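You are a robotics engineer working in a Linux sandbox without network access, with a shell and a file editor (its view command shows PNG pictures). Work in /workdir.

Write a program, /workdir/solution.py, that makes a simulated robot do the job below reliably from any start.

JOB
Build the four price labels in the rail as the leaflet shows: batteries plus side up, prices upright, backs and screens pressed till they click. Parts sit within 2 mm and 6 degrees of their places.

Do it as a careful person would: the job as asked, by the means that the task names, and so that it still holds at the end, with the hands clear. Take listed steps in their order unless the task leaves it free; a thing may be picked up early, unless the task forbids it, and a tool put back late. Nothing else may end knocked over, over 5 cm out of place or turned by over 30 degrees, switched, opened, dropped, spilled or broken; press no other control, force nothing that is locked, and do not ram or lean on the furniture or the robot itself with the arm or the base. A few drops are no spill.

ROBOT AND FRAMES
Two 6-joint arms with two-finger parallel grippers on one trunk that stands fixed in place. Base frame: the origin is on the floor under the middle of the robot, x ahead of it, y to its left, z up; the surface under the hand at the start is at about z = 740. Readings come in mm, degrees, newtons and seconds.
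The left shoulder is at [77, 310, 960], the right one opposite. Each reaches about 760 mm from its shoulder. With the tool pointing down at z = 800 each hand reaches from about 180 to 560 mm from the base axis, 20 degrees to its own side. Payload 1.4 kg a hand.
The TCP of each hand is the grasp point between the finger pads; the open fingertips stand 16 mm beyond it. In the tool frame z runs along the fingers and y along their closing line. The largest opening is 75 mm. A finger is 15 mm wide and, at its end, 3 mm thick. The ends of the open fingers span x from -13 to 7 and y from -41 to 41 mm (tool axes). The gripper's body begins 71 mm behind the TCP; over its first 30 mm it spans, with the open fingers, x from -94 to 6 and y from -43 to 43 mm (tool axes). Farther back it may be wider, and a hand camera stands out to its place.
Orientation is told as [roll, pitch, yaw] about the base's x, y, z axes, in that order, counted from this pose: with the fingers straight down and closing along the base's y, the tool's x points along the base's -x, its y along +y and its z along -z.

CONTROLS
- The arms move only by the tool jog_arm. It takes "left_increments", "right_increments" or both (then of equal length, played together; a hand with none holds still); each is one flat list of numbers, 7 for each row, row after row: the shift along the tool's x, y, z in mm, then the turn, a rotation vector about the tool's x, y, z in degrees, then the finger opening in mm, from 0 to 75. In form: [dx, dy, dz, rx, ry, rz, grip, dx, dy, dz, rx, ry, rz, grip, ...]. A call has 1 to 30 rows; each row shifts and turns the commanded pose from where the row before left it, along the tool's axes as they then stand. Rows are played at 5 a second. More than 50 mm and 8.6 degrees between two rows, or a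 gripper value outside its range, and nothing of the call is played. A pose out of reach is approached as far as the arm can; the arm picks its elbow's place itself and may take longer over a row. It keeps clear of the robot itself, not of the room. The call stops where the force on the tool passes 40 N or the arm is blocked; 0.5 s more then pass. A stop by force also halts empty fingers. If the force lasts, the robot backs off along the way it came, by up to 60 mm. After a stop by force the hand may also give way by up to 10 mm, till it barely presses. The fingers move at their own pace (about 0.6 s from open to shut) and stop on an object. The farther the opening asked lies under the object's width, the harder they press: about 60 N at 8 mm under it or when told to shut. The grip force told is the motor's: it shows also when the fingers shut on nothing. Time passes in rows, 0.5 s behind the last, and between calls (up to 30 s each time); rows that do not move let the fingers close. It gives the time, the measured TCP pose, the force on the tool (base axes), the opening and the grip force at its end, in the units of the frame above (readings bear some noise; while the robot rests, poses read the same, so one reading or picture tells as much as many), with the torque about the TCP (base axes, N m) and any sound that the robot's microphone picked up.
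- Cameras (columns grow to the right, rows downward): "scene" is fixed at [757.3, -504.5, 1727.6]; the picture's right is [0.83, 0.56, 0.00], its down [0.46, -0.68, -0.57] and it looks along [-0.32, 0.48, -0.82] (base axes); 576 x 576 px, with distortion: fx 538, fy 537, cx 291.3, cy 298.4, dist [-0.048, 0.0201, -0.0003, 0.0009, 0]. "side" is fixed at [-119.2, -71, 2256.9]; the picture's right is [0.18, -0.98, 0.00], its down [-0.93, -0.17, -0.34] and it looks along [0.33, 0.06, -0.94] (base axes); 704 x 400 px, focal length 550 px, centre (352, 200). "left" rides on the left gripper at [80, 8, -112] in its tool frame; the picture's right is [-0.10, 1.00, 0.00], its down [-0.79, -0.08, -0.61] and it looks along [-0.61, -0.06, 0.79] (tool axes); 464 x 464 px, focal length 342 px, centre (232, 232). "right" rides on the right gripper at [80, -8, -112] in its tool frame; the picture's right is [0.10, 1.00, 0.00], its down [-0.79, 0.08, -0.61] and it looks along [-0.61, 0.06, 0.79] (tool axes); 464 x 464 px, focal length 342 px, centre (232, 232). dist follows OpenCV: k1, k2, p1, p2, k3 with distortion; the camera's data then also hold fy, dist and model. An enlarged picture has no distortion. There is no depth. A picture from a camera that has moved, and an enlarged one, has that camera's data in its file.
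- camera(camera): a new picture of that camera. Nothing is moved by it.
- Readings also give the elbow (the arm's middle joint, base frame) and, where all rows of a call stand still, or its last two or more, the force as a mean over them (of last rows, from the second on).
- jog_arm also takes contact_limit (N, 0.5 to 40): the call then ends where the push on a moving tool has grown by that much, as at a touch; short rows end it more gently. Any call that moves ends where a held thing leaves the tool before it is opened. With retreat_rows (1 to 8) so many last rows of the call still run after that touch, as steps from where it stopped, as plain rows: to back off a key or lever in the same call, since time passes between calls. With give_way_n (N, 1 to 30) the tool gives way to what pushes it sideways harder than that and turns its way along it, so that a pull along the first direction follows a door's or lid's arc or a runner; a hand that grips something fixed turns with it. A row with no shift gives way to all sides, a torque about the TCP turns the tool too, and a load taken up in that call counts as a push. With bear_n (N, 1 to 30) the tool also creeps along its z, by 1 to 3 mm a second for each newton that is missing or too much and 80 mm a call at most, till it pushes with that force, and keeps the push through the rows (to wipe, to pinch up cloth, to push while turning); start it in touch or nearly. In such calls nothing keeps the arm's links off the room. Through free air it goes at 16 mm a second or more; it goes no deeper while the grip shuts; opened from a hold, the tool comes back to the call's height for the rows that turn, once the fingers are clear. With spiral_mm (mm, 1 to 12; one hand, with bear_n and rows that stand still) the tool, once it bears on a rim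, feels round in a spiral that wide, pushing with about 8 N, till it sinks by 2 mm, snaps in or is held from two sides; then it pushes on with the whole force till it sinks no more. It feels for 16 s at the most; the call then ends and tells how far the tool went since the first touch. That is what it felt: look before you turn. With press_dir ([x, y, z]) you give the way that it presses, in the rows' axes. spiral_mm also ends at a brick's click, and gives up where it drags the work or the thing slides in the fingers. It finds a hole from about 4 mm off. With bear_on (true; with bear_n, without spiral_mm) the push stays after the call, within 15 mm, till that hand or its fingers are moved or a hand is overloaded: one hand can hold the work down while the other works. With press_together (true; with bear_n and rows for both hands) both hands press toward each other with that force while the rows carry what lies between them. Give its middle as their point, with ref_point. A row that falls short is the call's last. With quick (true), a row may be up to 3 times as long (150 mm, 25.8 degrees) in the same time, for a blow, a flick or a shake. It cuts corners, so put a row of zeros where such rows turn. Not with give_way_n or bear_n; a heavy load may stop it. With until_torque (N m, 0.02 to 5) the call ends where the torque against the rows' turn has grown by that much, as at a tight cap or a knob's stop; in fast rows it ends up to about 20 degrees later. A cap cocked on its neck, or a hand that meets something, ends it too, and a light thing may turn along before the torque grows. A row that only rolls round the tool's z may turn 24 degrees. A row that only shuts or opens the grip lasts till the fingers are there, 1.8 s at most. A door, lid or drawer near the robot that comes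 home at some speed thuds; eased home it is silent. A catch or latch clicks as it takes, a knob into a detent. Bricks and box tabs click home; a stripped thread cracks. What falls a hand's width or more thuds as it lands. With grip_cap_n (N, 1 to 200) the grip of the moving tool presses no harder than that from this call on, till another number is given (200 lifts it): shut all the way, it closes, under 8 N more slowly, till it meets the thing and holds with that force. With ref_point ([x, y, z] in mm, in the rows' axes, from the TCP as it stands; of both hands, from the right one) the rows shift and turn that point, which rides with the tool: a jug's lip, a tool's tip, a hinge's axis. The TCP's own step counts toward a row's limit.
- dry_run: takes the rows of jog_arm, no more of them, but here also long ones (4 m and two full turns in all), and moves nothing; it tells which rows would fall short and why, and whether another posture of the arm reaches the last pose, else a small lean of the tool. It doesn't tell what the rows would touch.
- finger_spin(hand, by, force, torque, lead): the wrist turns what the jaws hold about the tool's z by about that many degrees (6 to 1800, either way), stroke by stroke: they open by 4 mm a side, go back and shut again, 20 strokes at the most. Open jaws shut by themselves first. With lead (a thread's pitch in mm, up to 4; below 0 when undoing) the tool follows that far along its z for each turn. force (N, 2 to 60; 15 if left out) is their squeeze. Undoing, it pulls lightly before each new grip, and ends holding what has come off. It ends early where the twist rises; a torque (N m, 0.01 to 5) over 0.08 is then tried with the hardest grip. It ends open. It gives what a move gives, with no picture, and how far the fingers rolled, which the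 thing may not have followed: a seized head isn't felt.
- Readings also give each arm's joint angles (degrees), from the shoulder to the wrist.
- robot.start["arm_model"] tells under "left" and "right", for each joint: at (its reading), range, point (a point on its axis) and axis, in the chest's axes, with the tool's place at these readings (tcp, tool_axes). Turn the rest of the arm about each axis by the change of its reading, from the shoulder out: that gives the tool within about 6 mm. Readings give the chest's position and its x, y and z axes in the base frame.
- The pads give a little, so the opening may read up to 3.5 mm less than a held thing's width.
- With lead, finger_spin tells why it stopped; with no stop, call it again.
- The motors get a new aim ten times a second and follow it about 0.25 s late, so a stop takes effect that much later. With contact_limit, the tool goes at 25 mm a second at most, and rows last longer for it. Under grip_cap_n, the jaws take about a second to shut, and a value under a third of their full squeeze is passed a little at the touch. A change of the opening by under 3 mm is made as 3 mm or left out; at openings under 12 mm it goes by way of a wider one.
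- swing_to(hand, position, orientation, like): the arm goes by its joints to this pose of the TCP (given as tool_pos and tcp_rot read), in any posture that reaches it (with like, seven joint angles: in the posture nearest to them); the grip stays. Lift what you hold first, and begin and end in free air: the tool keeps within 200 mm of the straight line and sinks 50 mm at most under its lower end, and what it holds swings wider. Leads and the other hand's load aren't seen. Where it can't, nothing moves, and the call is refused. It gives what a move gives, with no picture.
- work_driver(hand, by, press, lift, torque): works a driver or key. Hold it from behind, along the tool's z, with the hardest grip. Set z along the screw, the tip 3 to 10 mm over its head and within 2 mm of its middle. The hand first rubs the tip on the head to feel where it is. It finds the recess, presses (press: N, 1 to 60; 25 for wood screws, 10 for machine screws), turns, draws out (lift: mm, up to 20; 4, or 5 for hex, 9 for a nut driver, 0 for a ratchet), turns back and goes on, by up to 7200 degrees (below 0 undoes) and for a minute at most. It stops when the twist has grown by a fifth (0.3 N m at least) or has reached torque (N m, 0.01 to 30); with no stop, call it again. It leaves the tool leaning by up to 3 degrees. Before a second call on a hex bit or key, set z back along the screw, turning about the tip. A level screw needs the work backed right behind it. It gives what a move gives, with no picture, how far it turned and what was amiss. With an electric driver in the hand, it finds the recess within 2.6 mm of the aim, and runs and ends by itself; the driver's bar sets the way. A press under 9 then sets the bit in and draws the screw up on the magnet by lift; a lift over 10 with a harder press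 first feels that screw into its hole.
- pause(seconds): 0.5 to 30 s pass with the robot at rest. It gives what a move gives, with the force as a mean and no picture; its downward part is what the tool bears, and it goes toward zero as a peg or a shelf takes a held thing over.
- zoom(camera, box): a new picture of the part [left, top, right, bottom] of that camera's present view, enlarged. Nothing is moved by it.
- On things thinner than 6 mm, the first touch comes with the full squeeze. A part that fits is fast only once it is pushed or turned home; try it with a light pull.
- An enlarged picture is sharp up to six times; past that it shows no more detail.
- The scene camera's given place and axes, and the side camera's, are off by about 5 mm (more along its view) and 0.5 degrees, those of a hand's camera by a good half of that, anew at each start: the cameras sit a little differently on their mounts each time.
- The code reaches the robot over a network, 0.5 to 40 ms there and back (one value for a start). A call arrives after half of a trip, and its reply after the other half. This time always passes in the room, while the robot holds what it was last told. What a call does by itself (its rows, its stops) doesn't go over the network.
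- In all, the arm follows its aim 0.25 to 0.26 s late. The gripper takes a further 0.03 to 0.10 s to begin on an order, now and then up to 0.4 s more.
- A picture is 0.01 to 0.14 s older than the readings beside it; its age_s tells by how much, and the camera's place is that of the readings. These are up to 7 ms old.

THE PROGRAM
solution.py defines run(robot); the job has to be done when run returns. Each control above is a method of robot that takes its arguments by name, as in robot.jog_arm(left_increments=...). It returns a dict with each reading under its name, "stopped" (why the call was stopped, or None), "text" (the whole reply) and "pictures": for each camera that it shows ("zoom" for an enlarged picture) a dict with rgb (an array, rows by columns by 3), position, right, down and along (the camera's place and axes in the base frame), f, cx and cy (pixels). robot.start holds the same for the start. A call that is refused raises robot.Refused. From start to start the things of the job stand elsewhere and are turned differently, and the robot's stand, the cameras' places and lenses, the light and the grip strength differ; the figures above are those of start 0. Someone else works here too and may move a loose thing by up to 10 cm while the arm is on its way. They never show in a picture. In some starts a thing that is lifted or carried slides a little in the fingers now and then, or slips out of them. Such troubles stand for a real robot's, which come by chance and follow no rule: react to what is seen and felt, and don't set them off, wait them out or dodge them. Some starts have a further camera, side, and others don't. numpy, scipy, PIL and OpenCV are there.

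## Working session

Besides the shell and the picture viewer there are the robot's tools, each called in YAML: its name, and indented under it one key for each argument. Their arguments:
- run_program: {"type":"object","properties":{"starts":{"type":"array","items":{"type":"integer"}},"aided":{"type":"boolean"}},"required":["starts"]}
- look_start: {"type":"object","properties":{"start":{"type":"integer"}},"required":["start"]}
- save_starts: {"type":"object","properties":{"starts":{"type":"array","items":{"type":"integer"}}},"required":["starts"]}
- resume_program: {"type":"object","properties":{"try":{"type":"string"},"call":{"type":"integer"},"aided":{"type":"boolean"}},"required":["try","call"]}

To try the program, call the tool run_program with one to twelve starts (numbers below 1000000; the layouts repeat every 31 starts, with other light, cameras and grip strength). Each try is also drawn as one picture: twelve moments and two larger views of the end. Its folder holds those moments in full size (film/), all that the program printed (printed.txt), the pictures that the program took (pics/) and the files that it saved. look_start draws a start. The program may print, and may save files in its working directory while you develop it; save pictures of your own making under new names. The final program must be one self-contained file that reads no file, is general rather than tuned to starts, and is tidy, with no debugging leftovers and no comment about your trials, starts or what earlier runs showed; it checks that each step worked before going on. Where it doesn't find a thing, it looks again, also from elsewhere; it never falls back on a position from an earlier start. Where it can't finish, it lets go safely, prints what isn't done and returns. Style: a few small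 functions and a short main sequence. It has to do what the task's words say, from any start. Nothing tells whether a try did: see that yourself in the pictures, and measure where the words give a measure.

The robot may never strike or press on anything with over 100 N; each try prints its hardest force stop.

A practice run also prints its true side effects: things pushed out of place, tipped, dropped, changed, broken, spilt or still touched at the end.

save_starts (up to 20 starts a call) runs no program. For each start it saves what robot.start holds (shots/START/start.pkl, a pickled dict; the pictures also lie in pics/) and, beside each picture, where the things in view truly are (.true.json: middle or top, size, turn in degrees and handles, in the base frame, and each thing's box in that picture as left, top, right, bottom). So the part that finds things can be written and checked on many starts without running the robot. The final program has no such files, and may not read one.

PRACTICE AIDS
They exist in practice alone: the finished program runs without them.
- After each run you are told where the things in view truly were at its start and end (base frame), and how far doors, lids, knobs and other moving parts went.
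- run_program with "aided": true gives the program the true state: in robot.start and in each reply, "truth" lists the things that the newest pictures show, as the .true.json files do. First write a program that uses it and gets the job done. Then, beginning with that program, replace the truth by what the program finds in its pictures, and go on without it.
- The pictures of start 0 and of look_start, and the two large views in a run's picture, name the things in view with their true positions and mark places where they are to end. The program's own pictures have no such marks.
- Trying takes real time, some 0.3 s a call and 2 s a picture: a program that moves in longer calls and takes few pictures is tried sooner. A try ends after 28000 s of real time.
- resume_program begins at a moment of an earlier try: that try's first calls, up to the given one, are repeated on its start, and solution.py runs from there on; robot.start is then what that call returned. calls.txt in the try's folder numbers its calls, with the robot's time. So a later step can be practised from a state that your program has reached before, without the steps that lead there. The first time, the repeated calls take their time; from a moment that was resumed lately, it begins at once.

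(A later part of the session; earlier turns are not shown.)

View /workdir/runs/042_start148/film.png

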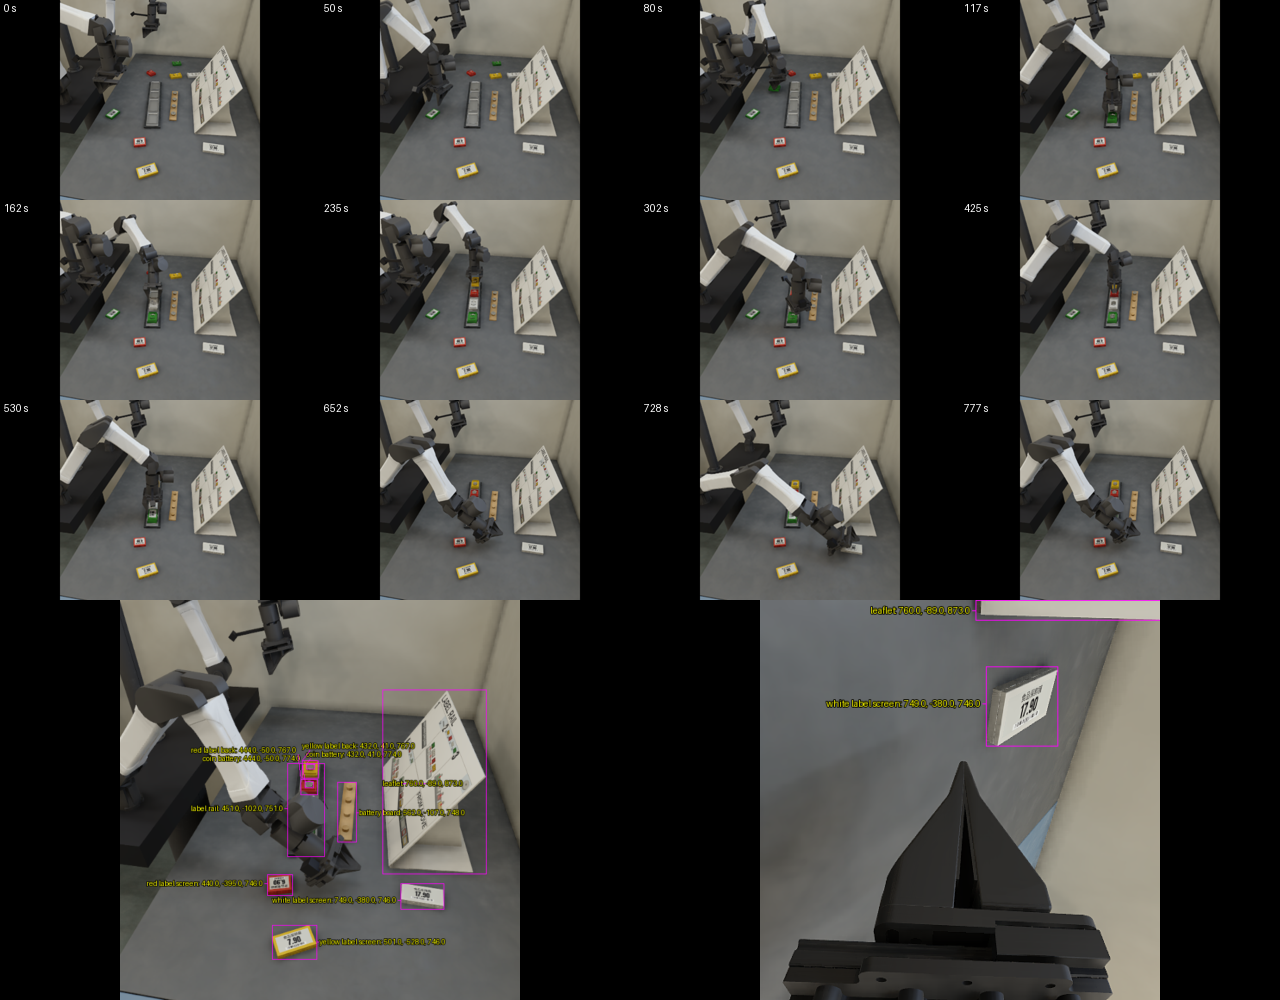

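```bash
cd /workdir; wc -l src/*.py; cat src/a_geometry.py src/b_shapes.py
```

```text
   85 src/a_geometry.py
  126 src/b_shapes.py
  194 src/ca_vision.py
  114 src/cc_spot.py
  245 src/d_arm.py
  520 src/f_job.py
 1284 total
"""Build the four price labels in the rail: first the backs, then the batteries, then the screens."""
from functools import lru_cache
from itertools import product

import cv2
import numpy as np
from scipy.spatial import ConvexHull
from scipy.spatial.transform import Rotation


class Mishap(Exception):
    """A step did not come out as it should; the things named have to be looked for again."""

    def __init__(self, message, *lost):
        super().__init__(message)
        self.lost = lost


# ---------------------------------------------------------------- poses (4 x 4 matrices, mm)

def pose(axes=np.eye(3), place=(0, 0, 0)):
    T = np.eye(4)
    T[:3, :3], T[:3, 3] = axes, place
    return T


def shift(x=0, y=0, z=0):
    return pose(place=(x, y, z))


def turn(axis, degrees):
    i, j = {"x": (1, 2), "y": (2, 0), "z": (0, 1)}[axis]
    T, angle = np.eye(4), np.radians(degrees)
    T[i, i] = T[j, j] = np.cos(angle)
    T[j, i], T[i, j] = np.sin(angle), -np.sin(angle)
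    return T


def inv(T):
    return pose(T[:3, :3].T, -T[:3, :3].T @ T[:3, 3])


def apply(T, points):
    return points @ T[:3, :3].T + T[:3, 3]


def twist(v):
    """The pose of a shift and a rotation vector in degrees."""
    return pose(Rotation.from_rotvec(v[3:], degrees=True).as_matrix(), v[:3])


def untwist(T):
    return np.r_[T[:3, 3], Rotation.from_matrix(T[:3, :3]).as_rotvec(degrees=True)]


def heading(v):
    return np.degrees(np.arctan2(v[1], v[0]))


def apart(one, other):
    """The distance between two poses, seen from above."""
    return np.linalg.norm((one - other)[:2, 3])


def unit(v):
    return v / np.linalg.norm(v, axis=-1, keepdims=True)


def grid(*axes):
    return np.array(list(product(*axes)), float)


def span(size):
    return -size / 2, size / 2


def box(length, width, low, high):
    return grid(span(length), span(width), (low, high))


def cylinder(radius, low, high, x=0):
    return np.array([(x + radius * np.cos(a), radius * np.sin(a), z)
                     for a in np.radians(range(0, 360, 12)) for z in (low, high)])


# ---------------------------------------------------------------- models of the things

class Shape:
    """Convex solids, each given as (corners, edge radius), with sample points along their edges."""

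    def __init__(self, solids, step=1.5):
        self.solids, self.corners = solids, np.vstack([corners for corners, _ in solids])
        self.planes, rows = [], []
        for index, (corners, radius) in enumerate(solids):
            hull = ConvexHull(corners)
            normals = hull.equations[:, :3]
            self.planes.append(np.unique(hull.equations.round(6), axis=0))
            for (face, corner), other in np.ndenumerate(hull.neighbors):
                one, two = normals[face], normals[other]
                if other > face and one @ two < 0.94:
                    a, b = corners[np.delete(hull.simplices[face], corner)]
                    count = max(1, int(np.linalg.norm(b - a) / step))
                    core = a - radius * (one + two) / (1 + one @ two)
                    rows += [np.r_[core + (b - a) * (k + 0.5) / count, unit(b - a), one, two, radius, index]
                             for k in range(count)]
        self.points, self.tangents, self.one, self.two, self.radius, self.solid = np.hsplit(
            np.array(rows), (3, 6, 9, 12, 13))

    def joined(self, other, place):
        return Shape(self.solids + [(apply(place, corners), radius) for corners, radius in other.solids])

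    def distance(self, points):
        return np.min([(points @ p[:, :3].T + p[:, 3]).max(1) for p in self.planes], 0)

    def hides(self, points, eye, margin, owner=-1):
        """Which of the points lie behind a solid, grown by the margin, other than their own."""
        hidden = np.zeros(len(points), bool)
        for index, planes in enumerate(self.planes):
            rate = (eye - points) @ planes[:, :3].T + 1e-9
            cross = (margin - points @ planes[:, :3].T - planes[:, 3]) / rate
            enter, leave = np.where(rate < 0, cross, 0).max(1), np.where(rate > 0, cross, 1).min(1)
            hidden |= (enter.clip(0, None) < leave.clip(None, 1)) & (owner != index)
        return hidden

    def outline(self, eye):
        """Where the edges show from this eye, and which of them face it."""
        ray, middle = unit(eye - self.points), unit(self.one + self.two)
        one, two = (ray * self.one).sum(1), (ray * self.two).sum(1)
        rim = unit(np.cross(self.tangents, ray))
        rim *= np.sign((rim * middle).sum(1, keepdims=True))
        return self.points + self.radius * np.where((one * two < 0)[:, None], rim, middle), np.maximum(one, two) > 0.02


TABLE = 740
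LABELS = {"green": (64, -150), "white": (88, -46), "red": (52, 52), "yellow": (76, 144)}  # length, place in the rail
POSTS = (-90, -30, 30, 90)  # along the battery board
POST_TOP = 16.8
TOP = {"back": 15, "battery": 5, "screen": 12}  # height of a part's upper face
WIDTH = {"back": 44, "battery": 24.5, "screen": 44}
SEAT = {"back": 16, "battery": 31, "screen": 31}  # height of its underside in the finished label
RIM = {"back": 6, "battery": 5, "screen": 6}  # height of the guides round its seat


def rail_shape():
    solids = [(box(400, 80, 0, 10), 2), (box(391.2, 57.8, 8, 16), 1.3)]
    wall = [(0.4, 16), (0.4, 20), (2.3, 22), (3.9, 22), (3.9, 16)]
    for (length, at), side in product(LABELS.values(), (1, -1)):
        solids.append((np.array([(at + x, side * (22 + d), z) for x in span(length + 8) for d, z in wall]), 0))
        solids.append((np.array([(at + side * (length / 2 + d), y, z) for y in span(45) for d, z in wall]), 0))
    return Shape(solids, 2)


def back_shape(length):
    rib = apply(shift(length / 2 - 4.9), np.r_[box(4, 38.2, 15, 19), box(4, 34.5, 19, 21)])
    clip = np.array([(x, y, z) for y in span(7.8) for x, z in ((12.55, 18), (14, 20), (15.5, 20), (15.5, 18))])
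    return Shape([(box(length + 0.1, 44.3, 0.3, 15), 1.5)] + [(apply(turn("z", a), rib), 0) for a in (0, 180)]
                 + [(apply(turn("z", a), clip), 0) for a in (-36, 0, 36, 144, 180, 216)])


def screen_shape(length):
    return Shape([(box(length, 44, 0, 12), 0.8)], 1)


def battery_shape():
    return Shape([(cylinder(12.3, 0.2, 4.9), 0.6)])


def board_shape():
    return Shape([(box(250, 36.3, 0, 7), 1.2)] + [(cylinder(8.5, 7, POST_TOP + 0.3, x), 0) for x in POSTS], 2)


def leaflet_shape():
    return Shape([(np.r_[box(420, 193, 0, 1), grid(span(420), [55], [262])], 0)], 5)


def fingers(gap, sections):
    """The corners of both fingers from sections of (z, least x, thickness)."""
    one = np.vstack([grid((x, 6.4), (gap / 2, gap / 2 + thickness), [z]) for z, x, thickness in sections])
    return [(one, 0), (one * (1, -1, 1), 0)]


FINGER = [(15.6, -4.7, 2.8), (-2, -20.2, 5.9), (-50, -55, 34)]


@lru_cache(None)
def hand_shape(gap):
    body, camera = grid((-90, 6), (-68, 68), (-96, -66)), grid((74, 102), (-16, 16), (-134, -106))
    return Shape(fingers(gap, FINGER[:2]) + fingers(gap, FINGER[1:]) + [(body, 0), (camera, 0)], 12)


class Thing:
    """Something on the table; its pose is that of the middle of its underside."""

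    def __init__(self, kind, shape, colour=None):
        self.kind, self.shape, self.colour = kind, shape, colour
        self.put(None)

    def put(self, place, base=None):
        """Note its pose, None if that is not known, and the thing that it lies on, None for the table."""
        self.base, self.place = base, inv(base.pose) @ place if base else place

    @property
    def pose(self):
        if self.base is None:
            return self.place
        return None if self.base.pose is None else self.base.pose @ self.place

    def __str__(self):
        return f"{self.colour} label's {self.kind}" if self.kind in TOP else self.kind
```

```bash
cd /workdir; cat src/f_job.py
```

```text
# ---------------------------------------------------------------- the job

TIPS = {"back": 9.5, "battery": 0, "screen": 5.5}  # height of the fingertips over a part's underside in a grasp
ALIKE = {"back": (0, 180), "battery": range(0, 360, 15), "screen": (0,)}  # turns that leave a part the same
TILTS = (0, 10, 20, 30, 40, -10, -20)
WINDOW = [82, 20, 382, 320]  # the part of a hand's picture round the fingertips
HOVER = 30
# The doubts about a thing's pose before and after a close look at it.
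DOUBTS = {"back": (LOOSE, (4, 4, 1.5, 0.7, 0.7, 1)), "screen": (LOOSE, (4, 4, 1.5, 0.7, 0.7, 1)),
          "rail": ((8, 8, 8, 1.5, 1.5, 4), (4, 4, 1.5, 0.7, 0.7, 1)),
          "board": ((8, 8, 8, 1, 1, 4), (4, 4, 1.5, 1, 1, 1)),
          "battery": ((8, 8, 4, 0.03, 0.03, 0.03), (4, 4, 3, 20, 20, 20))}
OUTLOOKS = [(255, 320, 15, 10), (330, 320, 15, 20), (270, 110, -20, 0), (330, 110, -20, 20)]  # x, y, yaw, tilt


def grasp(kind, side, tilt):
    """The tool's pose in the frame of a part that it holds across its width."""
    tool = turn("z", side) @ turn("y", -tilt) @ DOWN @ shift(-2, 0, -12)
    return shift(z=TIPS[kind] - apply(tool, grid((-5, 7), [0], [16]))[:, 2].min()) @ tool


def flat(place):
    return shift(*place[:2, 3], TABLE) @ turn("z", heading(place[:2, 0]))


def outlook(arm, x, y, yaw, tilt):
    """A pose high over the arm's own side of the table; the first of the outlooks is its home."""
    side = np.sign(SHOULDERS[arm.hand][1])
    return shift(x, side * y, TABLE + 230) @ turn("z", side * yaw) @ turn("y", -tilt) @ DOWN


def home(arm):
    return outlook(arm, *OUTLOOKS[0])


class Bench:
    """The table with all that is known to be on it, and the steps of the work."""

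    def __init__(self, robot):
        self.arms = [Arm(robot, hand) for hand in SHOULDERS]
        self.cameras = [Camera(robot, name) for name in ("scene", "side") if name in robot.start["pictures"]]
        self.rail, self.board = Thing("rail", rail_shape()), Thing("board", board_shape(), "wood")
        self.leaflet = Thing("leaflet", leaflet_shape())
        self.parts = ([Thing("back", back_shape(length), colour) for colour, (length, _) in LABELS.items()]
                      + [Thing("battery", battery_shape(), colour) for colour in LABELS]
                      + [Thing("screen", screen_shape(length), colour) for colour, (length, _) in LABELS.items()])
        self.things = [self.rail, self.board, self.leaflet] + self.parts  # all but the parts that are built in
        for battery, x in zip([part for part in self.parts if part.kind == "battery"], POSTS):
            battery.base, battery.place = self.board, shift(x, 0, POST_TOP)
        self.tried = []  # the grasps chosen so far; one that had to be repeated gives way to others
        self.clicks = 0  # how many the parts taken up so far have to give

    @property
    def due(self):
        """How many clicks have yet to be heard."""
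        return max(0, self.clicks - sum(arm.clicks for arm in self.arms))

    def seat(self, part):
        return self.rail.pose @ shift(LABELS[part.colour][1], 0, SEAT[part.kind])

    def accept(self, part):
        """From now on the part counts as a piece of the rail."""
        self.rail.shape = self.rail.shape.joined(part.shape, inv(self.rail.pose) @ self.seat(part))
        self.things.remove(part)

    def on_board(self):
        return [thing for thing in self.things if thing.base is self.board]

    def room(self, points, but=None):
        """How far these points stay from the things on the table; the leaflet is known only roughly."""
        return np.min([np.full(len(points), 500)]
                      + [thing.shape.distance(apply(inv(thing.pose), points)) - 10 * (thing is self.leaflet)
                         for thing in self.things if thing.pose is not None and thing is not but], 0)

    def in_view(self, arm, tool, part, place):
        """Whether the camera of a hand that hovers over this pose has a clear line to a part's place."""
        line = np.linspace((shift(z=HOVER) @ tool @ arm.mount)[:3, 3], place[:3, 3] + (0, 0, 15), 12)
        return min(ROBOT[arm.hand].distance(line).min(), self.room(line, part).min()) > 0

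    # ---- moving about

    def travel(self, arm, goal, part=None):
        """Take the hand to a pose over the top of things, with the other arm out of its way."""
        for other in self.arms:
            if other is not arm:
                self.park(other)
        self.route(arm, goal, part)

    def park(self, arm):
        if np.linalg.norm((arm.pose - home(arm))[:3, 3]) > 30:
            self.route(arm, home(arm))

    def route(self, arm, goal, part=None):
        def swept(tool):
            load = apply(tool @ arm.held, part.shape.corners) if part else np.empty((0, 3))
            return np.r_[hull(arm.hand, tool, arm.opening), load]

        here = arm.tool_at(arm.goal)
        start, end = (shift(z=max(0, TABLE + 58 - swept(T)[:, 2].min())) @ T for T in (here, goal))
        least = min(15, *(self.room(swept(T), part).min() - 3 for T in (start, end)))
        middle = shift(330, (start[1, 3] + end[1, 3]) / 2, TABLE + 130) @ DOWN
        for stops in ([start, end], [start, middle, end]):
            across = [joints for a, b in zip(stops, stops[1:]) for joints in arm.line(a, b, 35)]
            poses = [arm.tool_at(joints) for joints in across]
            if all(arm.leeway(T) > -4 and self.room(swept(T), part).min() > least for T in poses):
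                break
        up = arm.line(here, start, 20) if start[2, 3] > here[2, 3] + 2 else []
        down = arm.line(end, goal, 20) if end[2, 3] > goal[2, 3] + 2 else []
        arm.play(arm.lead(up + across + down + [arm.joints_for(goal)] * 2))

    def hover(self, arm, tool, part=None):
        self.travel(arm, shift(z=RISE) @ tool, part)
        self.settle(arm, tool, 3.5)

    def settle(self, arm, tool, within):
        if arm.leeway(tool) < -8:
            raise Mishap(f"the {arm.hand} arm can't reach so far")
        for _ in range(3):
            arm.approach(tool)
            if np.linalg.norm((arm.pose - tool)[:3, 3]) < within:
                return

    # ---- finding things

    def scan(self, camera):
        """Look for the things whose place is not known, first in the whole picture and then closely."""
        wide = camera.look([self.leaflet])
        if self.leaflet.pose is None:
            place, match = sweep(wide, self.leaflet.shape, 700, (-120, -90, -60))
            self.leaflet.put(place if match > 0.5 else None)
        hints = sorted(patches(wide), key=lambda hint: hint[0] == "white")
        if self.rail.pose is None:
            hints.insert(0, (None, sweep(wide, self.rail.shape, 390, (-120, -90, -60, 60, 90, 120))[0], 380, 60))
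        for paint, guess, length, width in hints:
            wanted = [thing for thing in self.things
                      if thing.base is None and thing.pose is None and could_be(thing, paint, length, width)]
            if wanted and self.room(guess[None, :3, 3] + (0, 0, 5))[0] > 0:
                close = camera.look(self.things, wide.window(apply(guess, box(length + 50, width + 50, 0, 22))))
                for thing in wanted:
                    place = recognise(close, thing, guess, camera.doubt)
                    if place is not None:
                        thing.put(flat(place))
                        break

    def find(self, wanted, outlooks=OUTLOOKS):
        """Look until these things are found: from the fixed cameras, then with a hand here and there."""
        for spot, arm in [(None, None)] + list(product(outlooks, self.arms)):
            if all(thing.pose is not None for thing in wanted):
                return
            if arm:
                self.travel(arm, outlook(arm, *spot))
            for camera in self.cameras + [arm] * bool(arm):
                if any(thing.pose is None for thing in wanted):
                    self.scan(camera)

    def prepare(self):
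        """Measure the hands' cameras, find everything and give each label the battery that lies nearest to it."""
        for arm in self.arms:
            arm.swing(home(arm))
            arm.calibrate()
        self.find([thing for thing in self.things if thing.kind != "battery"])
        if self.rail.pose is None or self.board.pose is None:
            raise Mishap("the rail or the battery board is not found")
        posts = sorted((battery.pose for battery in self.on_board()), key=lambda T: (inv(self.rail.pose) @ T)[0, 3])
        for battery, post in zip(self.on_board(), posts):
            battery.put(post, self.board)

    # ---- looking closely

    def sight(self, arm, view, thing, reach):
        """Measure a thing on the table near its known place, and level the arm's readings by it."""
        shape, (before, after) = thing.shape, DOUBTS[thing.kind]
        for battery in self.on_board() * (thing is self.board):
            shape = shape.joined(battery.shape, battery.place)
        place, match = follow(view, shape, thing.pose, reach, before)
        if match < 0.42 or thing in self.parts and (match < 0.5 or apart(place, thing.pose) > reach + 8):
            raise Mishap(f"the {thing} is not where it was expected", thing)
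        near = shift((inv(place) @ arm.pose)[0, 3] * (thing not in self.parts))
        correction = arm.level(place @ near, flat(thing.pose @ near), after)
        view.camera = correction @ view.camera
        thing.put(correction @ place)

    def take_bearings(self, arm):
        """Level an arm's readings for the first time, from well above the part that is handiest to it."""
        ways = [(cost, part, part.pose @ turn("z", turned) @ grasp(part.kind, side, tilt))
                for part in self.parts if part.pose is not None and part.base is None
                for (_, side, tilt), (cost, turned) in self.grasps(part, part.pose, among=product([arm], (0, 180), TILTS)).items()]
        if ways:
            _, part, tool = min(ways, key=lambda way: way[0])
            self.hover(arm, shift(z=45) @ tool)
            self.sight(arm, arm.look(self.things, WINDOW), part, 35)

    def locate(self, arm, part, reach):
        """Measure where a part lies, together with what it lies on, and make sure that it is the right way up."""
        view = arm.look([thing for thing in self.things if thing not in self.on_board() + [self.board]], WINDOW)
        self.sight(arm, view, part.base or part, reach)
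        if part.base:
            doubt = (4, 4, 0.3, 0.1, 0.1, 0.01) if part.base is self.board else (4, 4, 2, 4, 4, 4)
            place, match = fit(view, part.shape, part.pose, 6, doubt=doubt)
            if match < 0.45:
                raise Mishap(f"the {part} is not where it was expected", part)
            part.put(place, part.base)
        if not resembles(view, part, part.pose):
            raise Mishap(f"the {part} does not look as it should", part)
        if part.kind == "screen" and lettering(view, part.pose)[1] < 0:
            part.put(part.pose @ turn("z", 180), part.base)
            raise Mishap(f"the {part} lies the other way round")

    def sight_held(self, arm, view, part):
        """Measure how the part sits in the fingers, unless it looks just as it did before."""
        guess, eye = arm.pose @ arm.held, view.camera[:3, 3]
        if arm.face is not None and arm.face @ face(view, part, guess) > 0.9:
            return
        pitches = [turn("y", a) for a in range(-12, 13, 4)]
        if part.kind == "battery":  # too small to show its distance, or its lean at all closely
            place, match = fit(view, part.shape, guess, 10, pitches, (4, 1, 0.01, 1, 4, 0.01), 0.8)
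            place = pose(guess[:3, :3], eye + unit(place[:3, 3] - eye) * np.linalg.norm(guess[:3, 3] - eye))
        else:
            doubt = (4, 1, 3, 0.6, 4, 0.6)
            place, match = refine(view, part.shape, guess, doubt, CLOSE)
            if match < 0.75:
                others = [fit(view, part.shape, guess @ shift(z=z), 10, pitches, doubt, 0.8) for z in (-3, 0, 3)]
                place, match = best([(place, match + 0.1)] + others)
        if match < 0.4:
            raise Mishap(f"the {part} is not seen in the fingers")
        arm.held, arm.face = inv(arm.pose) @ place, face(view, part, place)

    def close_in(self, arm, part, grip):
        """Hover over a part and locate it, once more if it turns out to lie well off to one side."""
        for _ in range(2):
            self.hover(arm, shift(z=HOVER) @ part.pose @ grip)
            self.locate(arm, part, 30)
            if apart(arm.pose, part.pose @ grip) < 15:
                return

    def inspect(self, arm, part):
        """Note where the part lies if it is seen in or near its seat; gives its distance from the seat."""
        part.put(self.seat(part), self.rail)
        view = arm.look(self.things, WINDOW)
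        self.sight(arm, view, self.rail, 14)
        place, match = refine(view, part.shape, part.pose, (1, 1, 0.5, 0.3, 0.3, 0.5))
        if match < 0.45 or not resembles(view, part, place):
            place, match = fit(view, part.shape, part.pose @ shift(z=2), 20, yaws(15, 5), (4, 4, 2, 6, 6, 4))
        if match < 0.45 or not resembles(view, part, place):
            part.put(None)
            return np.inf
        part.put(place, self.rail)
        return apart(place, self.seat(part))

    # ---- planning

    def grasps(self, part, place, turns=(0,), among=None):
        """The grasps that work on a part at this pose, as {(arm, side, tilt): (cost, turn of the part)}."""
        found = {}
        for key, turned in product(among or product(self.arms, (0, 180), TILTS), turns):
            arm, side, tilt = key
            tool = place @ turn("z", turned) @ grasp(part.kind, side, tilt)
            spare = min(arm.leeway(tool), arm.leeway(shift(z=HOVER + RISE) @ tool))
            if spare > 0 and self.in_view(arm, tool, part, place):
                hand = hull(arm.hand, tool, WIDTH[part.kind] + 18)
                room = (self.room(hand, part) + np.clip(place[2, 3] + 16 - hand[:, 2], 0, 8)).min()
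                cost = (tilt / 15) ** 2 + max(0, 3 - spare / 5) + max(0, 8 - room) / 2 + 2 * self.tried.count((part, key))
                if room > 2 and cost < found.get(key, (np.inf,))[0]:
                    found[key] = cost, turned
        return found

    def free_spots(self, part):
        """Poses on the table with room all round for the part, those in easy reach first."""
        places = grid(range(250, 500, 20), range(-360, 361, 20), [TABLE + 3])
        spare = self.room(places, part) - np.abs(part.shape.corners[:, 0]).max() - 22
        cost = np.hypot(places[:, 0] - 330, 0.7 * places[:, 1]) - 3 * spare.clip(0, 20)
        chosen = []
        for k in np.argsort(cost):
            if spare[k] > 0 and all(np.linalg.norm(places[k] - other) > 45 for other in chosen):
                chosen.append(places[k])
        return [shift(x, y, TABLE) @ turn("z", yaw) for x, y, _ in chosen[:14] for yaw in range(0, 360, 30)]

    def plan(self, part):
        """How to take the part next: (arm, the tool's pose in the part's frame, where to put it down or None)."""
        alike = ALIKE[part.kind]
        picks, puts = self.grasps(part, part.pose, alike), self.grasps(part, self.seat(part))
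        ways = [(picks[key][0] + 2 * puts[key][0], key, None) for key in picks if key in puts]
        if picks and min((way[0] for way in ways), default=np.inf) > 12:
            firsts, seconds = (sorted(keys, key=keys.get)[:5] for keys in (picks, puts))
            for spot in self.free_spots(part):
                downs = self.grasps(part, spot, among=firsts)
                ups = downs and self.grasps(part, spot, alike[::3] if len(alike) > 2 else alike, seconds)
                rest = min((ups[key][0] + 2 * puts[key][0] for key in ups), default=50)
                ways += [(12 + picks[key][0] + downs[key][0] + rest, key, spot) for key in downs]
        if not ways:
            return None, None, None
        cost, (arm, side, tilt), spot = min(ways, key=lambda way: way[0])
        part.put(part.pose @ turn("z", picks[arm, side, tilt][1]), part.base)
        self.tried.append((part, (arm, side, tilt)))
        return arm, grasp(part.kind, side, tilt), spot

    def touches(self, arm, part):
        """The tool's poses with the shut fingertips on top of a part, the handiest first."""
        outward, found = heading(part.pose[:3, 3] - SHOULDERS[arm.hand]), []
        end = max(0, part.shape.corners[:, 0].max() - 22)  # nearer to an edge, the part would tip over
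        for x, tilt, roll, spin in product((-end, 0, end), range(-40, 61, 10), (0, -15, 15, -30, 30), (0, -45, 45, -90, 90)):
            tool = turn("z", outward) @ turn("y", -tilt) @ turn("x", roll) @ DOWN @ turn("z", spin)
            tool = shift(*apply(part.pose, np.array([x, 0, TOP[part.kind] + 2]))) @ tool @ shift(-1, 0, -15)
            spare = min(arm.leeway(tool), arm.leeway(shift(z=HOVER + RISE) @ tool))
            if spare > 0 and self.in_view(arm, tool, part, part.pose):
                hand = hull(arm.hand, tool, 0)
                room = min(self.room(hand, part).min(), hand[:, 2].min() - TABLE)
                found.append(((tilt / 15) ** 2 + (roll / 15) ** 2 + abs(spin) / 45 + abs(x) / 8 + max(0, 5 - spare / 4)
                              + 2 * max(0, 9 - room), tool))
        return [tool for _, tool in sorted(found, key=lambda item: item[0])]

    def plan_drag(self, part):
        """How to slide a part to where it is easier to take: (arm, the tool's pose in its frame, the shift)."""
        arm = min(self.arms, key=lambda arm: np.linalg.norm(part.pose[:3, 3] - SHOULDERS[arm.hand]))
        way = np.array([350, np.clip(part.pose[1, 3], -300, 300), TABLE]) - part.pose[:3, 3]
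        pulls = [turn("z", a)[:3, 0] * length for length in (140, 100, 70, 40) for a in range(0, 360, 10)]
        outline = apply(part.pose, part.shape.points[::5])
        least = min(15, self.room(outline, part).min() - 1)
        pulls = [pull for pull in sorted(pulls, key=lambda pull: np.linalg.norm(way - pull))[:70]
                 if all(self.room(outline + share * pull, part).min() > least for share in np.linspace(0.1, 1.2, 8))]
        for pull, tool in product(pulls, self.touches(arm, part)[:3]):
            if all(arm.leeway(T) > 0 and self.room(hull(arm.hand, T, 0), part).min() > 4
                   for T in (shift(*share * pull) @ tool for share in (0.25, 0.5, 0.75, 1))):
                return arm, inv(part.pose) @ tool, pull
        raise Mishap(f"the {part} is out of reach")

    # ---- handling

    def slide(self, arm, tool, pull):
        """Set the shut fingertips down at this pose and draw them along with what lies under them."""
        arm.gap = 0
        self.settle(arm, shift(z=8) @ tool, 3)
        arm.push([(shift(z=4) @ tool, 0), (tool, 0), (tool, 3), (tool, 6), (tool, 8)])
        arm.move(shift(*pull) @ tool, min(8, np.linalg.norm(pull) / 4), force=8)
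        arm.move(shift(z=30) @ shift(*pull) @ tool)

    def drag(self, part):
        arm, touch, pull = self.plan_drag(part)
        arm.gap = 60
        self.close_in(arm, part, touch)
        self.slide(arm, part.pose @ touch, pull)
        part.put(None)

    def pick(self, arm, part, grip):
        arm.gap = WIDTH[part.kind] + 18
        if part.base is self.board:  # a post leaves room for the fingertips under the battery
            grip = shift(z=-2) @ grip
        self.close_in(arm, part, grip)
        self.settle(arm, part.pose @ grip, 1.3 if part.kind == "battery" else 2.5)
        for _ in range(3 * (part.kind == "battery")):
            self.locate(arm, part, 6)
            if (np.abs(untwist(inv(part.pose) @ arm.pose)[:3] - grip[:3, 3]) < (2, 3, 1.8)).all():
                break
            self.settle(arm, part.pose @ grip, 1.3)
        arm.grip(0)
        if abs(arm.opening - WIDTH[part.kind] + 1) > 3.5:
            raise Mishap(f"the fingers missed the {part}", part)
        held = inv(arm.pose) @ part.pose
        arm.held, arm.face = shift(y=-held[1, 3]) @ pose(inv(grip)[:3, :3], held[:3, 3]), None
        part.put(None)
        self.sight_held(arm, arm.look(self.things, WINDOW), part)

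    def align(self, arm, part):
        """Hold the part just over its seat, going by sight."""
        self.hover(arm, shift(z=RIM[part.kind] + 15) @ self.seat(part) @ inv(arm.held), part)
        for attempt in range(8):
            view = arm.look(self.things, WINDOW)
            self.sight_held(arm, view, part)
            view.blockers.append((part.shape, arm.pose @ arm.held, 1))
            self.sight(arm, view, self.rail, 4 if attempt else 30)
            goal = self.seat(part) @ shift(z=RIM[part.kind] + 4)
            miss = untwist(inv(goal) @ arm.pose @ arm.held)
            if (np.abs(miss) < (1.2, 1.2, 2.5, 1.5, 1.5, 1)).all():
                return
            self.settle(arm, goal @ inv(arm.held), 1.5)
        raise Mishap(f"the {part} can't be lined up with its seat")

    def lower(self, arm, place, height):
        """Lower the held part from this height until it bears lightly on what is under it."""
        tool = place @ inv(arm.held)
        arm.push([(shift(z=z) @ tool, 0) for z in np.arange(height, -1, -2)] + [(tool, 2), (tool, 3)])
        return tool

    def let_go(self, arm, part):
        if not arm.adrift:
            arm.relax()
        for _ in range(3):
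            arm.grip(WIDTH[part.kind] + 18)
            if arm.opening > WIDTH[part.kind] + 8:
                break
        arm.held = None
        arm.move(shift(z=30) @ arm.pose)
        if arm.adrift:
            arm.swing(shift(z=10) @ arm.pose)

    def put_down(self, arm, part, spot):
        self.travel(arm, shift(z=14) @ spot @ inv(arm.held), part)
        self.lower(arm, spot @ shift(z=-2), 12)
        part.put(spot)
        self.let_go(arm, part)

    def insert(self, arm, part):
        tool = self.lower(arm, self.seat(part), RIM[part.kind] + 2)
        if part.kind != "battery":
            arm.push([(tool, 7), (tool, 10), (tool, 10)])
            if self.due and arm.pose[2, 3] - tool[2, 3] > 2.5:
                arm.feel(20)
            else:
                arm.press(tool, 22, self.due)
        self.let_go(arm, part)

    def press_home(self, arm, part, grip):
        """Press with the shut fingers on a back or screen that lies in its seat; tell if it has clicked."""
        if self.inspect(arm, part) > 2:
            return False
        tool = self.seat(part) @ shift(z=TOP[part.kind] - TIPS[part.kind]) @ grip
        arm.gap = 0
        self.settle(arm, shift(z=10) @ tool, 4)
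        arm.push([(shift(z=z) @ tool, 0) for z in range(8, -1, -2)] + [(tool, 5), (tool, 10)])
        arm.press(tool, 34, self.due)
        arm.move(shift(z=25) @ tool)
        return not self.due

    def rub_home(self, arm, part, grip):
        """Rub a battery toward the middle of its clips, so that it lies flat; tell if it is then seen there."""
        off = self.inspect(arm, part)
        for _ in range(3):
            if off > 10:
                return False
            way = (self.seat(part) - part.pose)[:3, 3] * (1, 1, 0) + 1e-6
            self.slide(arm, shift(*-way) @ self.seat(part) @ shift(z=TOP["battery"]) @ grip, way + 2 * unit(way))
            arm.grip(WIDTH[part.kind] + 18)
            off = self.inspect(arm, part)
            if off < 0.9:
                break
        return off < 1.5 and not self.due

    def review(self, part):
        """Look at a part's seat from above and press the part if it lies there; tell if it is home."""
        puts = self.grasps(part, self.seat(part))
        if not puts:
            raise Mishap(f"the seat of the {part} is out of reach")
        arm, side, tilt = min(puts, key=lambda key: puts[key][0] + key[2] / 10)
        grip, arm.gap = grasp(part.kind, side, tilt), WIDTH[part.kind] + 18
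        self.hover(arm, shift(z=HOVER + 10) @ self.seat(part) @ grip)
        return (self.rub_home if part.kind == "battery" else self.press_home)(arm, part, grip)

    def advance(self, part):
        """Take the part one move nearer to its seat, or into it; tell if it is home."""
        self.find([part.base or part], OUTLOOKS[:1])
        self.find([self.rail])
        if self.rail.pose is None:
            raise Mishap("the rail is not found")
        for arm in self.arms:
            if not arm.sightings:
                self.take_bearings(arm)
        if (part.pose is None or part.base is self.rail) and self.review(part):
            return True
        self.find([part.base or part])
        if part.pose is None:
            raise Mishap(f"the {part} is not found")
        arm, grip, spot = self.plan(part)
        if arm is None:
            return self.drag(part)
        self.pick(arm, part, grip)
        if spot is not None:
            return self.put_down(arm, part, spot)
        self.align(arm, part)
        self.insert(arm, part)
        part.put(self.seat(part), self.rail)
        return part.kind != "battery" and not self.due  # a battery gives no click, so it is always reviewed

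    def recover(self, part, lost):
        """After a mishap get the hands empty and up in the clear, and forget the places of what was lost."""
        for _, arm in product(range(3), self.arms):
            try:
                if arm.held is not None and abs(arm.opening - WIDTH[part.kind] + 1) < 3.5:
                    if arm.adrift:
                        arm.swing(shift(z=20) @ arm.pose)
                    self.put_down(arm, part, max(self.free_spots(part), key=lambda spot: arm.leeway(spot @ inv(arm.held))))
                elif arm.adrift or arm.gap == 0:
                    self.let_go(arm, part)
            except Mishap as mishap:
                print(f"While recovering: {mishap}.")
        for thing in lost:
            thing.put(None)

    def install(self, part):
        """Build the part in; tell if that has worked."""
        self.clicks = max(self.clicks, sum(arm.clicks for arm in self.arms)) + (part.kind != "battery")
        mishaps = []
        for _ in range(12):
            try:
                if self.advance(part):
                    self.accept(part)
                    return True
            except Mishap as mishap:
                print(f"Mishap: {mishap}.")
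                self.recover(part, mishap.lost)
                mishaps.append(str(mishap))
                if mishaps.count(str(mishap)) > (1 if "not found" in str(mishap) else 4):
                    break
        return False


def run(robot):
    bench = Bench(robot)
    try:
        bench.prepare()
        all(bench.install(part) for part in bench.parts)
    except Mishap as mishap:
        print(f"Stopping: {mishap}.")
    left = [str(part) for part in bench.parts if part in bench.things]
    if left:
        print("Not built in:", ", ".join(left))
    for arm in bench.arms:
        try:
            bench.park(arm)
        except Mishap as mishap:
            print(f"While parking: {mishap}.")
```

```bash
cd /workdir; cat src/d_arm.py
```

```text
# ---------------------------------------------------------------- the arms

DOWN = turn("y", 180)  # the tool pointing down
SHOULDERS = {"left": (60, 300, 960), "right": (60, -300, 960)}
# The joints: base, shoulder, elbow, wrist pitch, wrist roll and spin, each with its place and axis.
LINKS = [((0, 0, 0), "z"), ((20, 0, 0), "y"), ((0, 0, 264), "y"), ((-60, 0, 245), "y"), ((0, 0, 74), "x"), ((0, 0, 0), "z")]
FLANGE = shift(44, 0, 166.3)
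LIMITS = np.array([(-120, -80, 40, -82, -82, -110), (120, 110, 165, 82, 82, 110)])
WRIST = grid((-105, -35, 33), (-32, 32), (-32, 32, 70))[[0, 1, 3, 4, *range(6, 18)]]  # in the frame of the roll joint
# What an arm has to keep clear of: the robot's deck, both shoulders and the other hand at its home.
ROBOT = {hand: Shape([(grid((-200, 163), (-430, 430), (TABLE, 875)), 0),
                      *((grid((0, 125), (y - 40, y + 40), (TABLE, 1070)), 0) for y in (300, -300)),
                      (grid((110, 365), (-side * 245, -side * 420), (945, 1300)), 0)], 500)
         for hand, side in (("left", 1), ("right", -1))}
STIFFNESS = np.array([24.4, 24.4, 24.4, 3.05, 3.05, 3.05])  # N mm of work for each degree, per degree of lead
FRICTION = np.array([0.3, 1.3, 0.7, 0.9, 0.65, 0.8])  # degrees by which a turning joint trails its aim
RISE = 20  # how far over a pose an approach to it begins
SIDESTEP = np.array([0.6, 0, 0.7, -0.7, 1.3, -1.3])  # keeps every joint turning during an approach


def frames(hand, joints):
    chain = [shift(*SHOULDERS[hand])]
    for (place, axis), angle in zip(LINKS, joints):
        chain.append(chain[-1] @ shift(*place) @ turn(axis, angle))
    return chain[1:] + [chain[-1] @ FLANGE]


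def forward(hand, joints):
    return frames(hand, joints)[-1]


def inverse(hand, tool):
    wrist = (tool @ inv(FLANGE))[:3, 3] - SHOULDERS[hand]
    base = heading(wrist)
    pitch, roll, spin = Rotation.from_matrix((turn("z", -base) @ tool)[:3, :3]).as_euler("YXZ", degrees=True)
    out, up = np.hypot(*wrist[:2]) - 20 - 74 * np.sin(np.radians(pitch)), wrist[2] - 74 * np.cos(np.radians(pitch))
    upper, fore = 264, np.hypot(60, 245)
    bend = np.arccos(np.clip((out ** 2 + up ** 2 - upper ** 2 - fore ** 2) / (2 * upper * fore), -1, 1))
    shoulder = heading((up, out)) - heading((upper + fore * np.cos(bend), fore * np.sin(bend)))
    elbow = np.degrees(bend) + heading((245, 60))
    return np.array([base, shoulder, elbow, pitch % 360 - shoulder - elbow, roll, spin])


def jacobian(hand, joints, point):
    """The motion of a point on the tool (mm and degrees) for a degree of each joint."""
    axes = [(T[:3, "xyz".index(axis)], T[:3, 3]) for T, (_, axis) in zip(frames(hand, joints), LINKS)]
    return np.array([np.r_[np.radians(np.cross(axis, point - origin)), axis] for axis, origin in axes]).T


def hull(hand, tool, gap):
    """Points all over the hand and the wrist."""
    return np.r_[apply(tool, hand_shape(round(gap)).points), apply(frames(hand, inverse(hand, tool))[4], WRIST)]


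def error_spread(hand):
    """The covariance of an arm's errors: the joints' offsets, and a shift that undoes them straight ahead of it."""
    ahead = shift(400, SHOULDERS[hand][1], 800) @ DOWN
    causes = np.diag([0.7, 0.7, 0.7, 4, 2, 4, 6, 6, 4])
    causes[6:, :6] = -jacobian(hand, inverse(hand, ahead), ahead[:3, 3])[:3] @ causes[:6, :6]
    return causes @ causes.T


class Arm(Camera):
    """One arm with its camera, driven in joint angles so that the joints' friction and give can be made up for."""
    doubt = (10, 10, 20, 4, 4, 4)

    def __init__(self, robot, hand):
        super().__init__(robot, hand)
        self.hand, self.gap, self.clicks = hand, 75, 0
        self.held, self.face = None, None  # the pose of the part in the fingers, and how it looked there
        self.error, self.sightings = np.zeros(9), []  # what the joints' and the tool's readings lack, and the evidence
        self.trail = np.zeros(6)  # how far the aim leads the joints
        self.sag = np.zeros(6)  # the part of that lead which is not friction
        self.note(robot.start)
        self.aim, self.goal, self.adrift, self.fault = self.read, self.joints, True, None
        self.mount = inv(self.read) @ camera_pose(robot.start["pictures"][hand])

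    def note(self, reply):
        self.reply, self.opening = reply, reply[self.hand + "_finger_gap"]
        axes = Rotation.from_euler("xyz", reply[self.hand + "_tcp_rot"], degrees=True).as_matrix()
        self.read = pose(axes, reply[self.hand + "_tool_pos"]) @ DOWN
        self.joints = inverse(self.hand, self.read)
        sounds = reply.get("text", "").partition("heard:")[2]
        self.clicks += sounds.count("snap") - sounds.count("pop")

    def tool_at(self, joints):
        return shift(*self.error[6:]) @ forward(self.hand, joints + self.error[:6])

    def joints_for(self, tool):
        return inverse(self.hand, shift(*-self.error[6:]) @ tool) - self.error[:6]

    @property
    def pose(self):
        return self.tool_at(self.joints)

    def leeway(self, tool):
        """By how many degrees the joints stay within their limits, or by how many mm the hand stays off the robot."""
        joints = self.joints_for(tool)
        spare = min((joints - LIMITS[0]).min(), (LIMITS[1] - joints).min())
        if spare < -10:
            return spare
        return min(spare, ROBOT[self.hand].distance(hull(self.hand, forward(self.hand, joints), 60)).min())

    def swing(self, tool):
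        """Let the robot find its own way to a pose, after which the aim is known."""
        joints = self.joints_for(tool)
        aim, sign = forward(self.hand, joints), np.sign(SHOULDERS[self.hand][1])
        like = [-sign * joints[0], joints[1], 0, joints[2], joints[3], 90 - sign * joints[4], -sign * joints[5]]
        angles = Rotation.from_matrix((aim @ DOWN)[:3, :3]).as_euler("xyz", degrees=True)
        try:
            self.note(self.robot.swing_to(hand=self.hand, position=aim[:3, 3].tolist(), orientation=angles.tolist(),
                                          like=[float(a) for a in like]))
        except self.robot.Refused:
            return self.move(tool)
        self.adrift = bool(self.reply["stopped"])
        self.aim, self.goal = (self.read, self.joints) if self.adrift else (aim, joints)

    def jog(self, rows, **options):
        try:
            self.note(self.robot.jog_arm(**{self.hand + "_increments": rows}, **options))
            self.fault = self.reply["stopped"] or "out of reach" in self.reply["text"] and "fell short"
        except self.robot.Refused as refusal:
            self.fault = f"would not move: {refusal}"
        if self.fault or options:
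            self.aim, self.goal, self.adrift = self.read, self.joints, True

    def play(self, aims):
        """Send the joints' aims as rows."""
        rows = []
        for joints in aims:
            target = forward(self.hand, joints)
            way = untwist(inv(self.aim) @ target)
            count = int(max(np.linalg.norm(way[:3]) / 48, np.linalg.norm(way[3:]) / 8.3)) + 1
            for left in range(count, 0, -1):
                step = untwist(inv(self.aim) @ target) / left
                self.aim = self.aim @ twist(step)
                rows += [*step.tolist(), float(self.gap)]
        for first in range(0, len(rows), 210):
            self.jog(rows[first:first + 210])
            if self.fault:
                raise Mishap(f"the {self.hand} arm {self.fault}")

    def lead(self, path):
        """The aims that make the joints follow a path against their friction."""
        aims = []
        for joints in path:
            way, self.goal = joints - self.goal, joints
            friction = FRICTION + [0, (joints[1] - 42) / 45, 0, 0, 0, 0]  # the shoulder's grows with its load
            self.trail = np.where(np.abs(way) > 0.05, np.sign(way) * friction + self.sag, self.trail)
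            aims.append(joints + self.trail)
        return aims

    def line(self, start, end, step):
        """Joint angles along the TCP's straight way between two poses, eased in and out."""
        first, last = self.joints_for(start), self.joints_for(end)
        way = (end - start)[:3, 3]
        count = int(max(np.linalg.norm(way) / step, np.abs(last - first).max() / 7)) + 2
        shares = np.cumsum([1] + [2] * (count - 2) + [1]) / (2 * count - 2)
        return [self.joints_for(pose(self.tool_at(first + share * (last - first))[:3, :3], start[:3, 3] + share * way))
                for share in shares]

    def move(self, tool, step=20, force=0):
        """Go straight to a pose, bearing down with so many newtons on the way."""
        self.play([aim + self.give(force) for aim in self.lead(self.line(self.tool_at(self.goal), tool, step))])

    def approach(self, tool):
        """Come down onto a pose, always the same way, so that what is missed once is made up for next time."""
        start, end = self.joints_for(shift(z=RISE) @ tool), self.joints_for(tool)
        start += SIDESTEP * (-1 if start[2] < end[2] else 1) ** np.array([0, 0, 1, 1, 0, 0])
        self.goal = self.joints
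        self.play(self.lead(self.line(self.pose, self.tool_at(start), 20) + list(np.linspace(start, end, 6))))
        miss = 0.7 * (end - self.joints).clip(-1.5, 1.5)
        self.sag, self.trail = (self.sag + miss).clip(-3, 3), self.trail + miss

    def give(self, force):
        """By how much the joints' aim has to lead them for a downward push of so many newtons."""
        return -force * jacobian(self.hand, self.joints, self.read[:3, 3])[2] / STIFFNESS

    def push(self, stages):
        """Go on through stages of (pose, downward force in N)."""
        self.play([self.joints_for(tool) + self.trail + self.give(force) for tool, force in stages])
        self.goal = self.joints_for(stages[-1][0])

    def press(self, tool, most, clicks):
        """Press ever harder at this pose until so many clicks are heard, then ease off."""
        clicks += self.clicks
        for force in range(16, most + 1, 6):
            if self.clicks < clicks:
                self.push([(tool, force - 3), (tool, force), (tool, force)])
        self.push([(tool, 8), (tool, 0)])

    def feel(self, force):
        """Press straight down, feeling round in a spiral for as long as the held part stands on a rim."""
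        self.jog([0, 0, 0, 0, 0, 0, self.gap], bear_n=force, spiral_mm=4, press_dir=(-self.pose[2, :3]).tolist())
        if not self.fault:
            self.aim = forward(self.hand, self.joints + self.give(10))

    def relax(self):
        """Stop pushing, so that the hand stays where it is when the fingers open."""
        self.goal, self.trail = self.joints, self.trail / 2
        self.play([self.goal + self.trail])

    def grip(self, gap):
        self.gap = gap
        self.jog([0, 0, 0, 0, 0, 0, float(gap)] * 3)

    def level(self, seen, expected, doubt):
        """Estimate the arm's errors anew, now that a thing has been seen at one pose and expected at another."""
        before = self.pose
        slopes = np.c_[jacobian(self.hand, self.joints + self.error[:6], seen[:3, 3] - self.error[6:]), np.eye(6, 3)]
        miss = np.r_[(expected - seen)[:3, 3], untwist(expected @ inv(seen))[3:]]
        self.sightings.append(np.c_[slopes, miss + slopes @ self.error] / np.array(doubt)[:, None])
        rows, misses = np.hsplit(np.vstack(self.sightings), [9])
        weight = fresh = np.repeat(0.1 + 0.7 ** np.arange(len(self.sightings))[::-1], 6)[:, None]
        for _ in range(8):
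            error = np.linalg.solve(rows.T @ (weight * rows) + np.linalg.inv(error_spread(self.hand)),
                                    rows.T @ (weight * misses))
            weight = fresh / (1 + ((misses - rows @ error) / 2) ** 2)
        self.error = error[:, 0]
        return self.pose @ inv(before)

    def look(self, things=(), window=None):
        view = super().look(things, window)
        view.camera = self.pose @ self.mount
        view.blockers.append((Shape(hand_shape(round(self.opening)).solids[:5], 500), self.pose, 1.5))
        return view

    def calibrate(self):
        """Find where the camera truly sits from the fingertips in its pictures, at three openings."""
        shots, ray = [], np.array([0, 0, 10]) - self.mount[:3, 3]
        for gap in (20, 42, 62):
            self.grip(gap)
            view = self.look(window=[100, 80, 364, 344])
            view.camera = self.mount
            view.blockers = [(Shape(fingers(self.opening, [(-1.5, -20, 6), (-3, -20, 6)]), 50), np.eye(4), 1)]
            shots.append((view, Shape(fingers(self.opening, FINGER[:2]), 0.5)))
        places = [fit(*shot, shift(*depth * ray), 10, doubt=(8, 8, 8, 0.4, 0.2, 0.4), step=0.8)[0]
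                  for shot in shots for depth in (-0.06, -0.03, 0, 0.03, 0.06)]
        place, match = best((place, np.mean([refine(*shot, place, [0.01] * 6, [0.5])[1] for shot in shots]))
                            for place in places)
        if match > 0.3:
            self.mount = inv(place) @ self.mount
        return match
```

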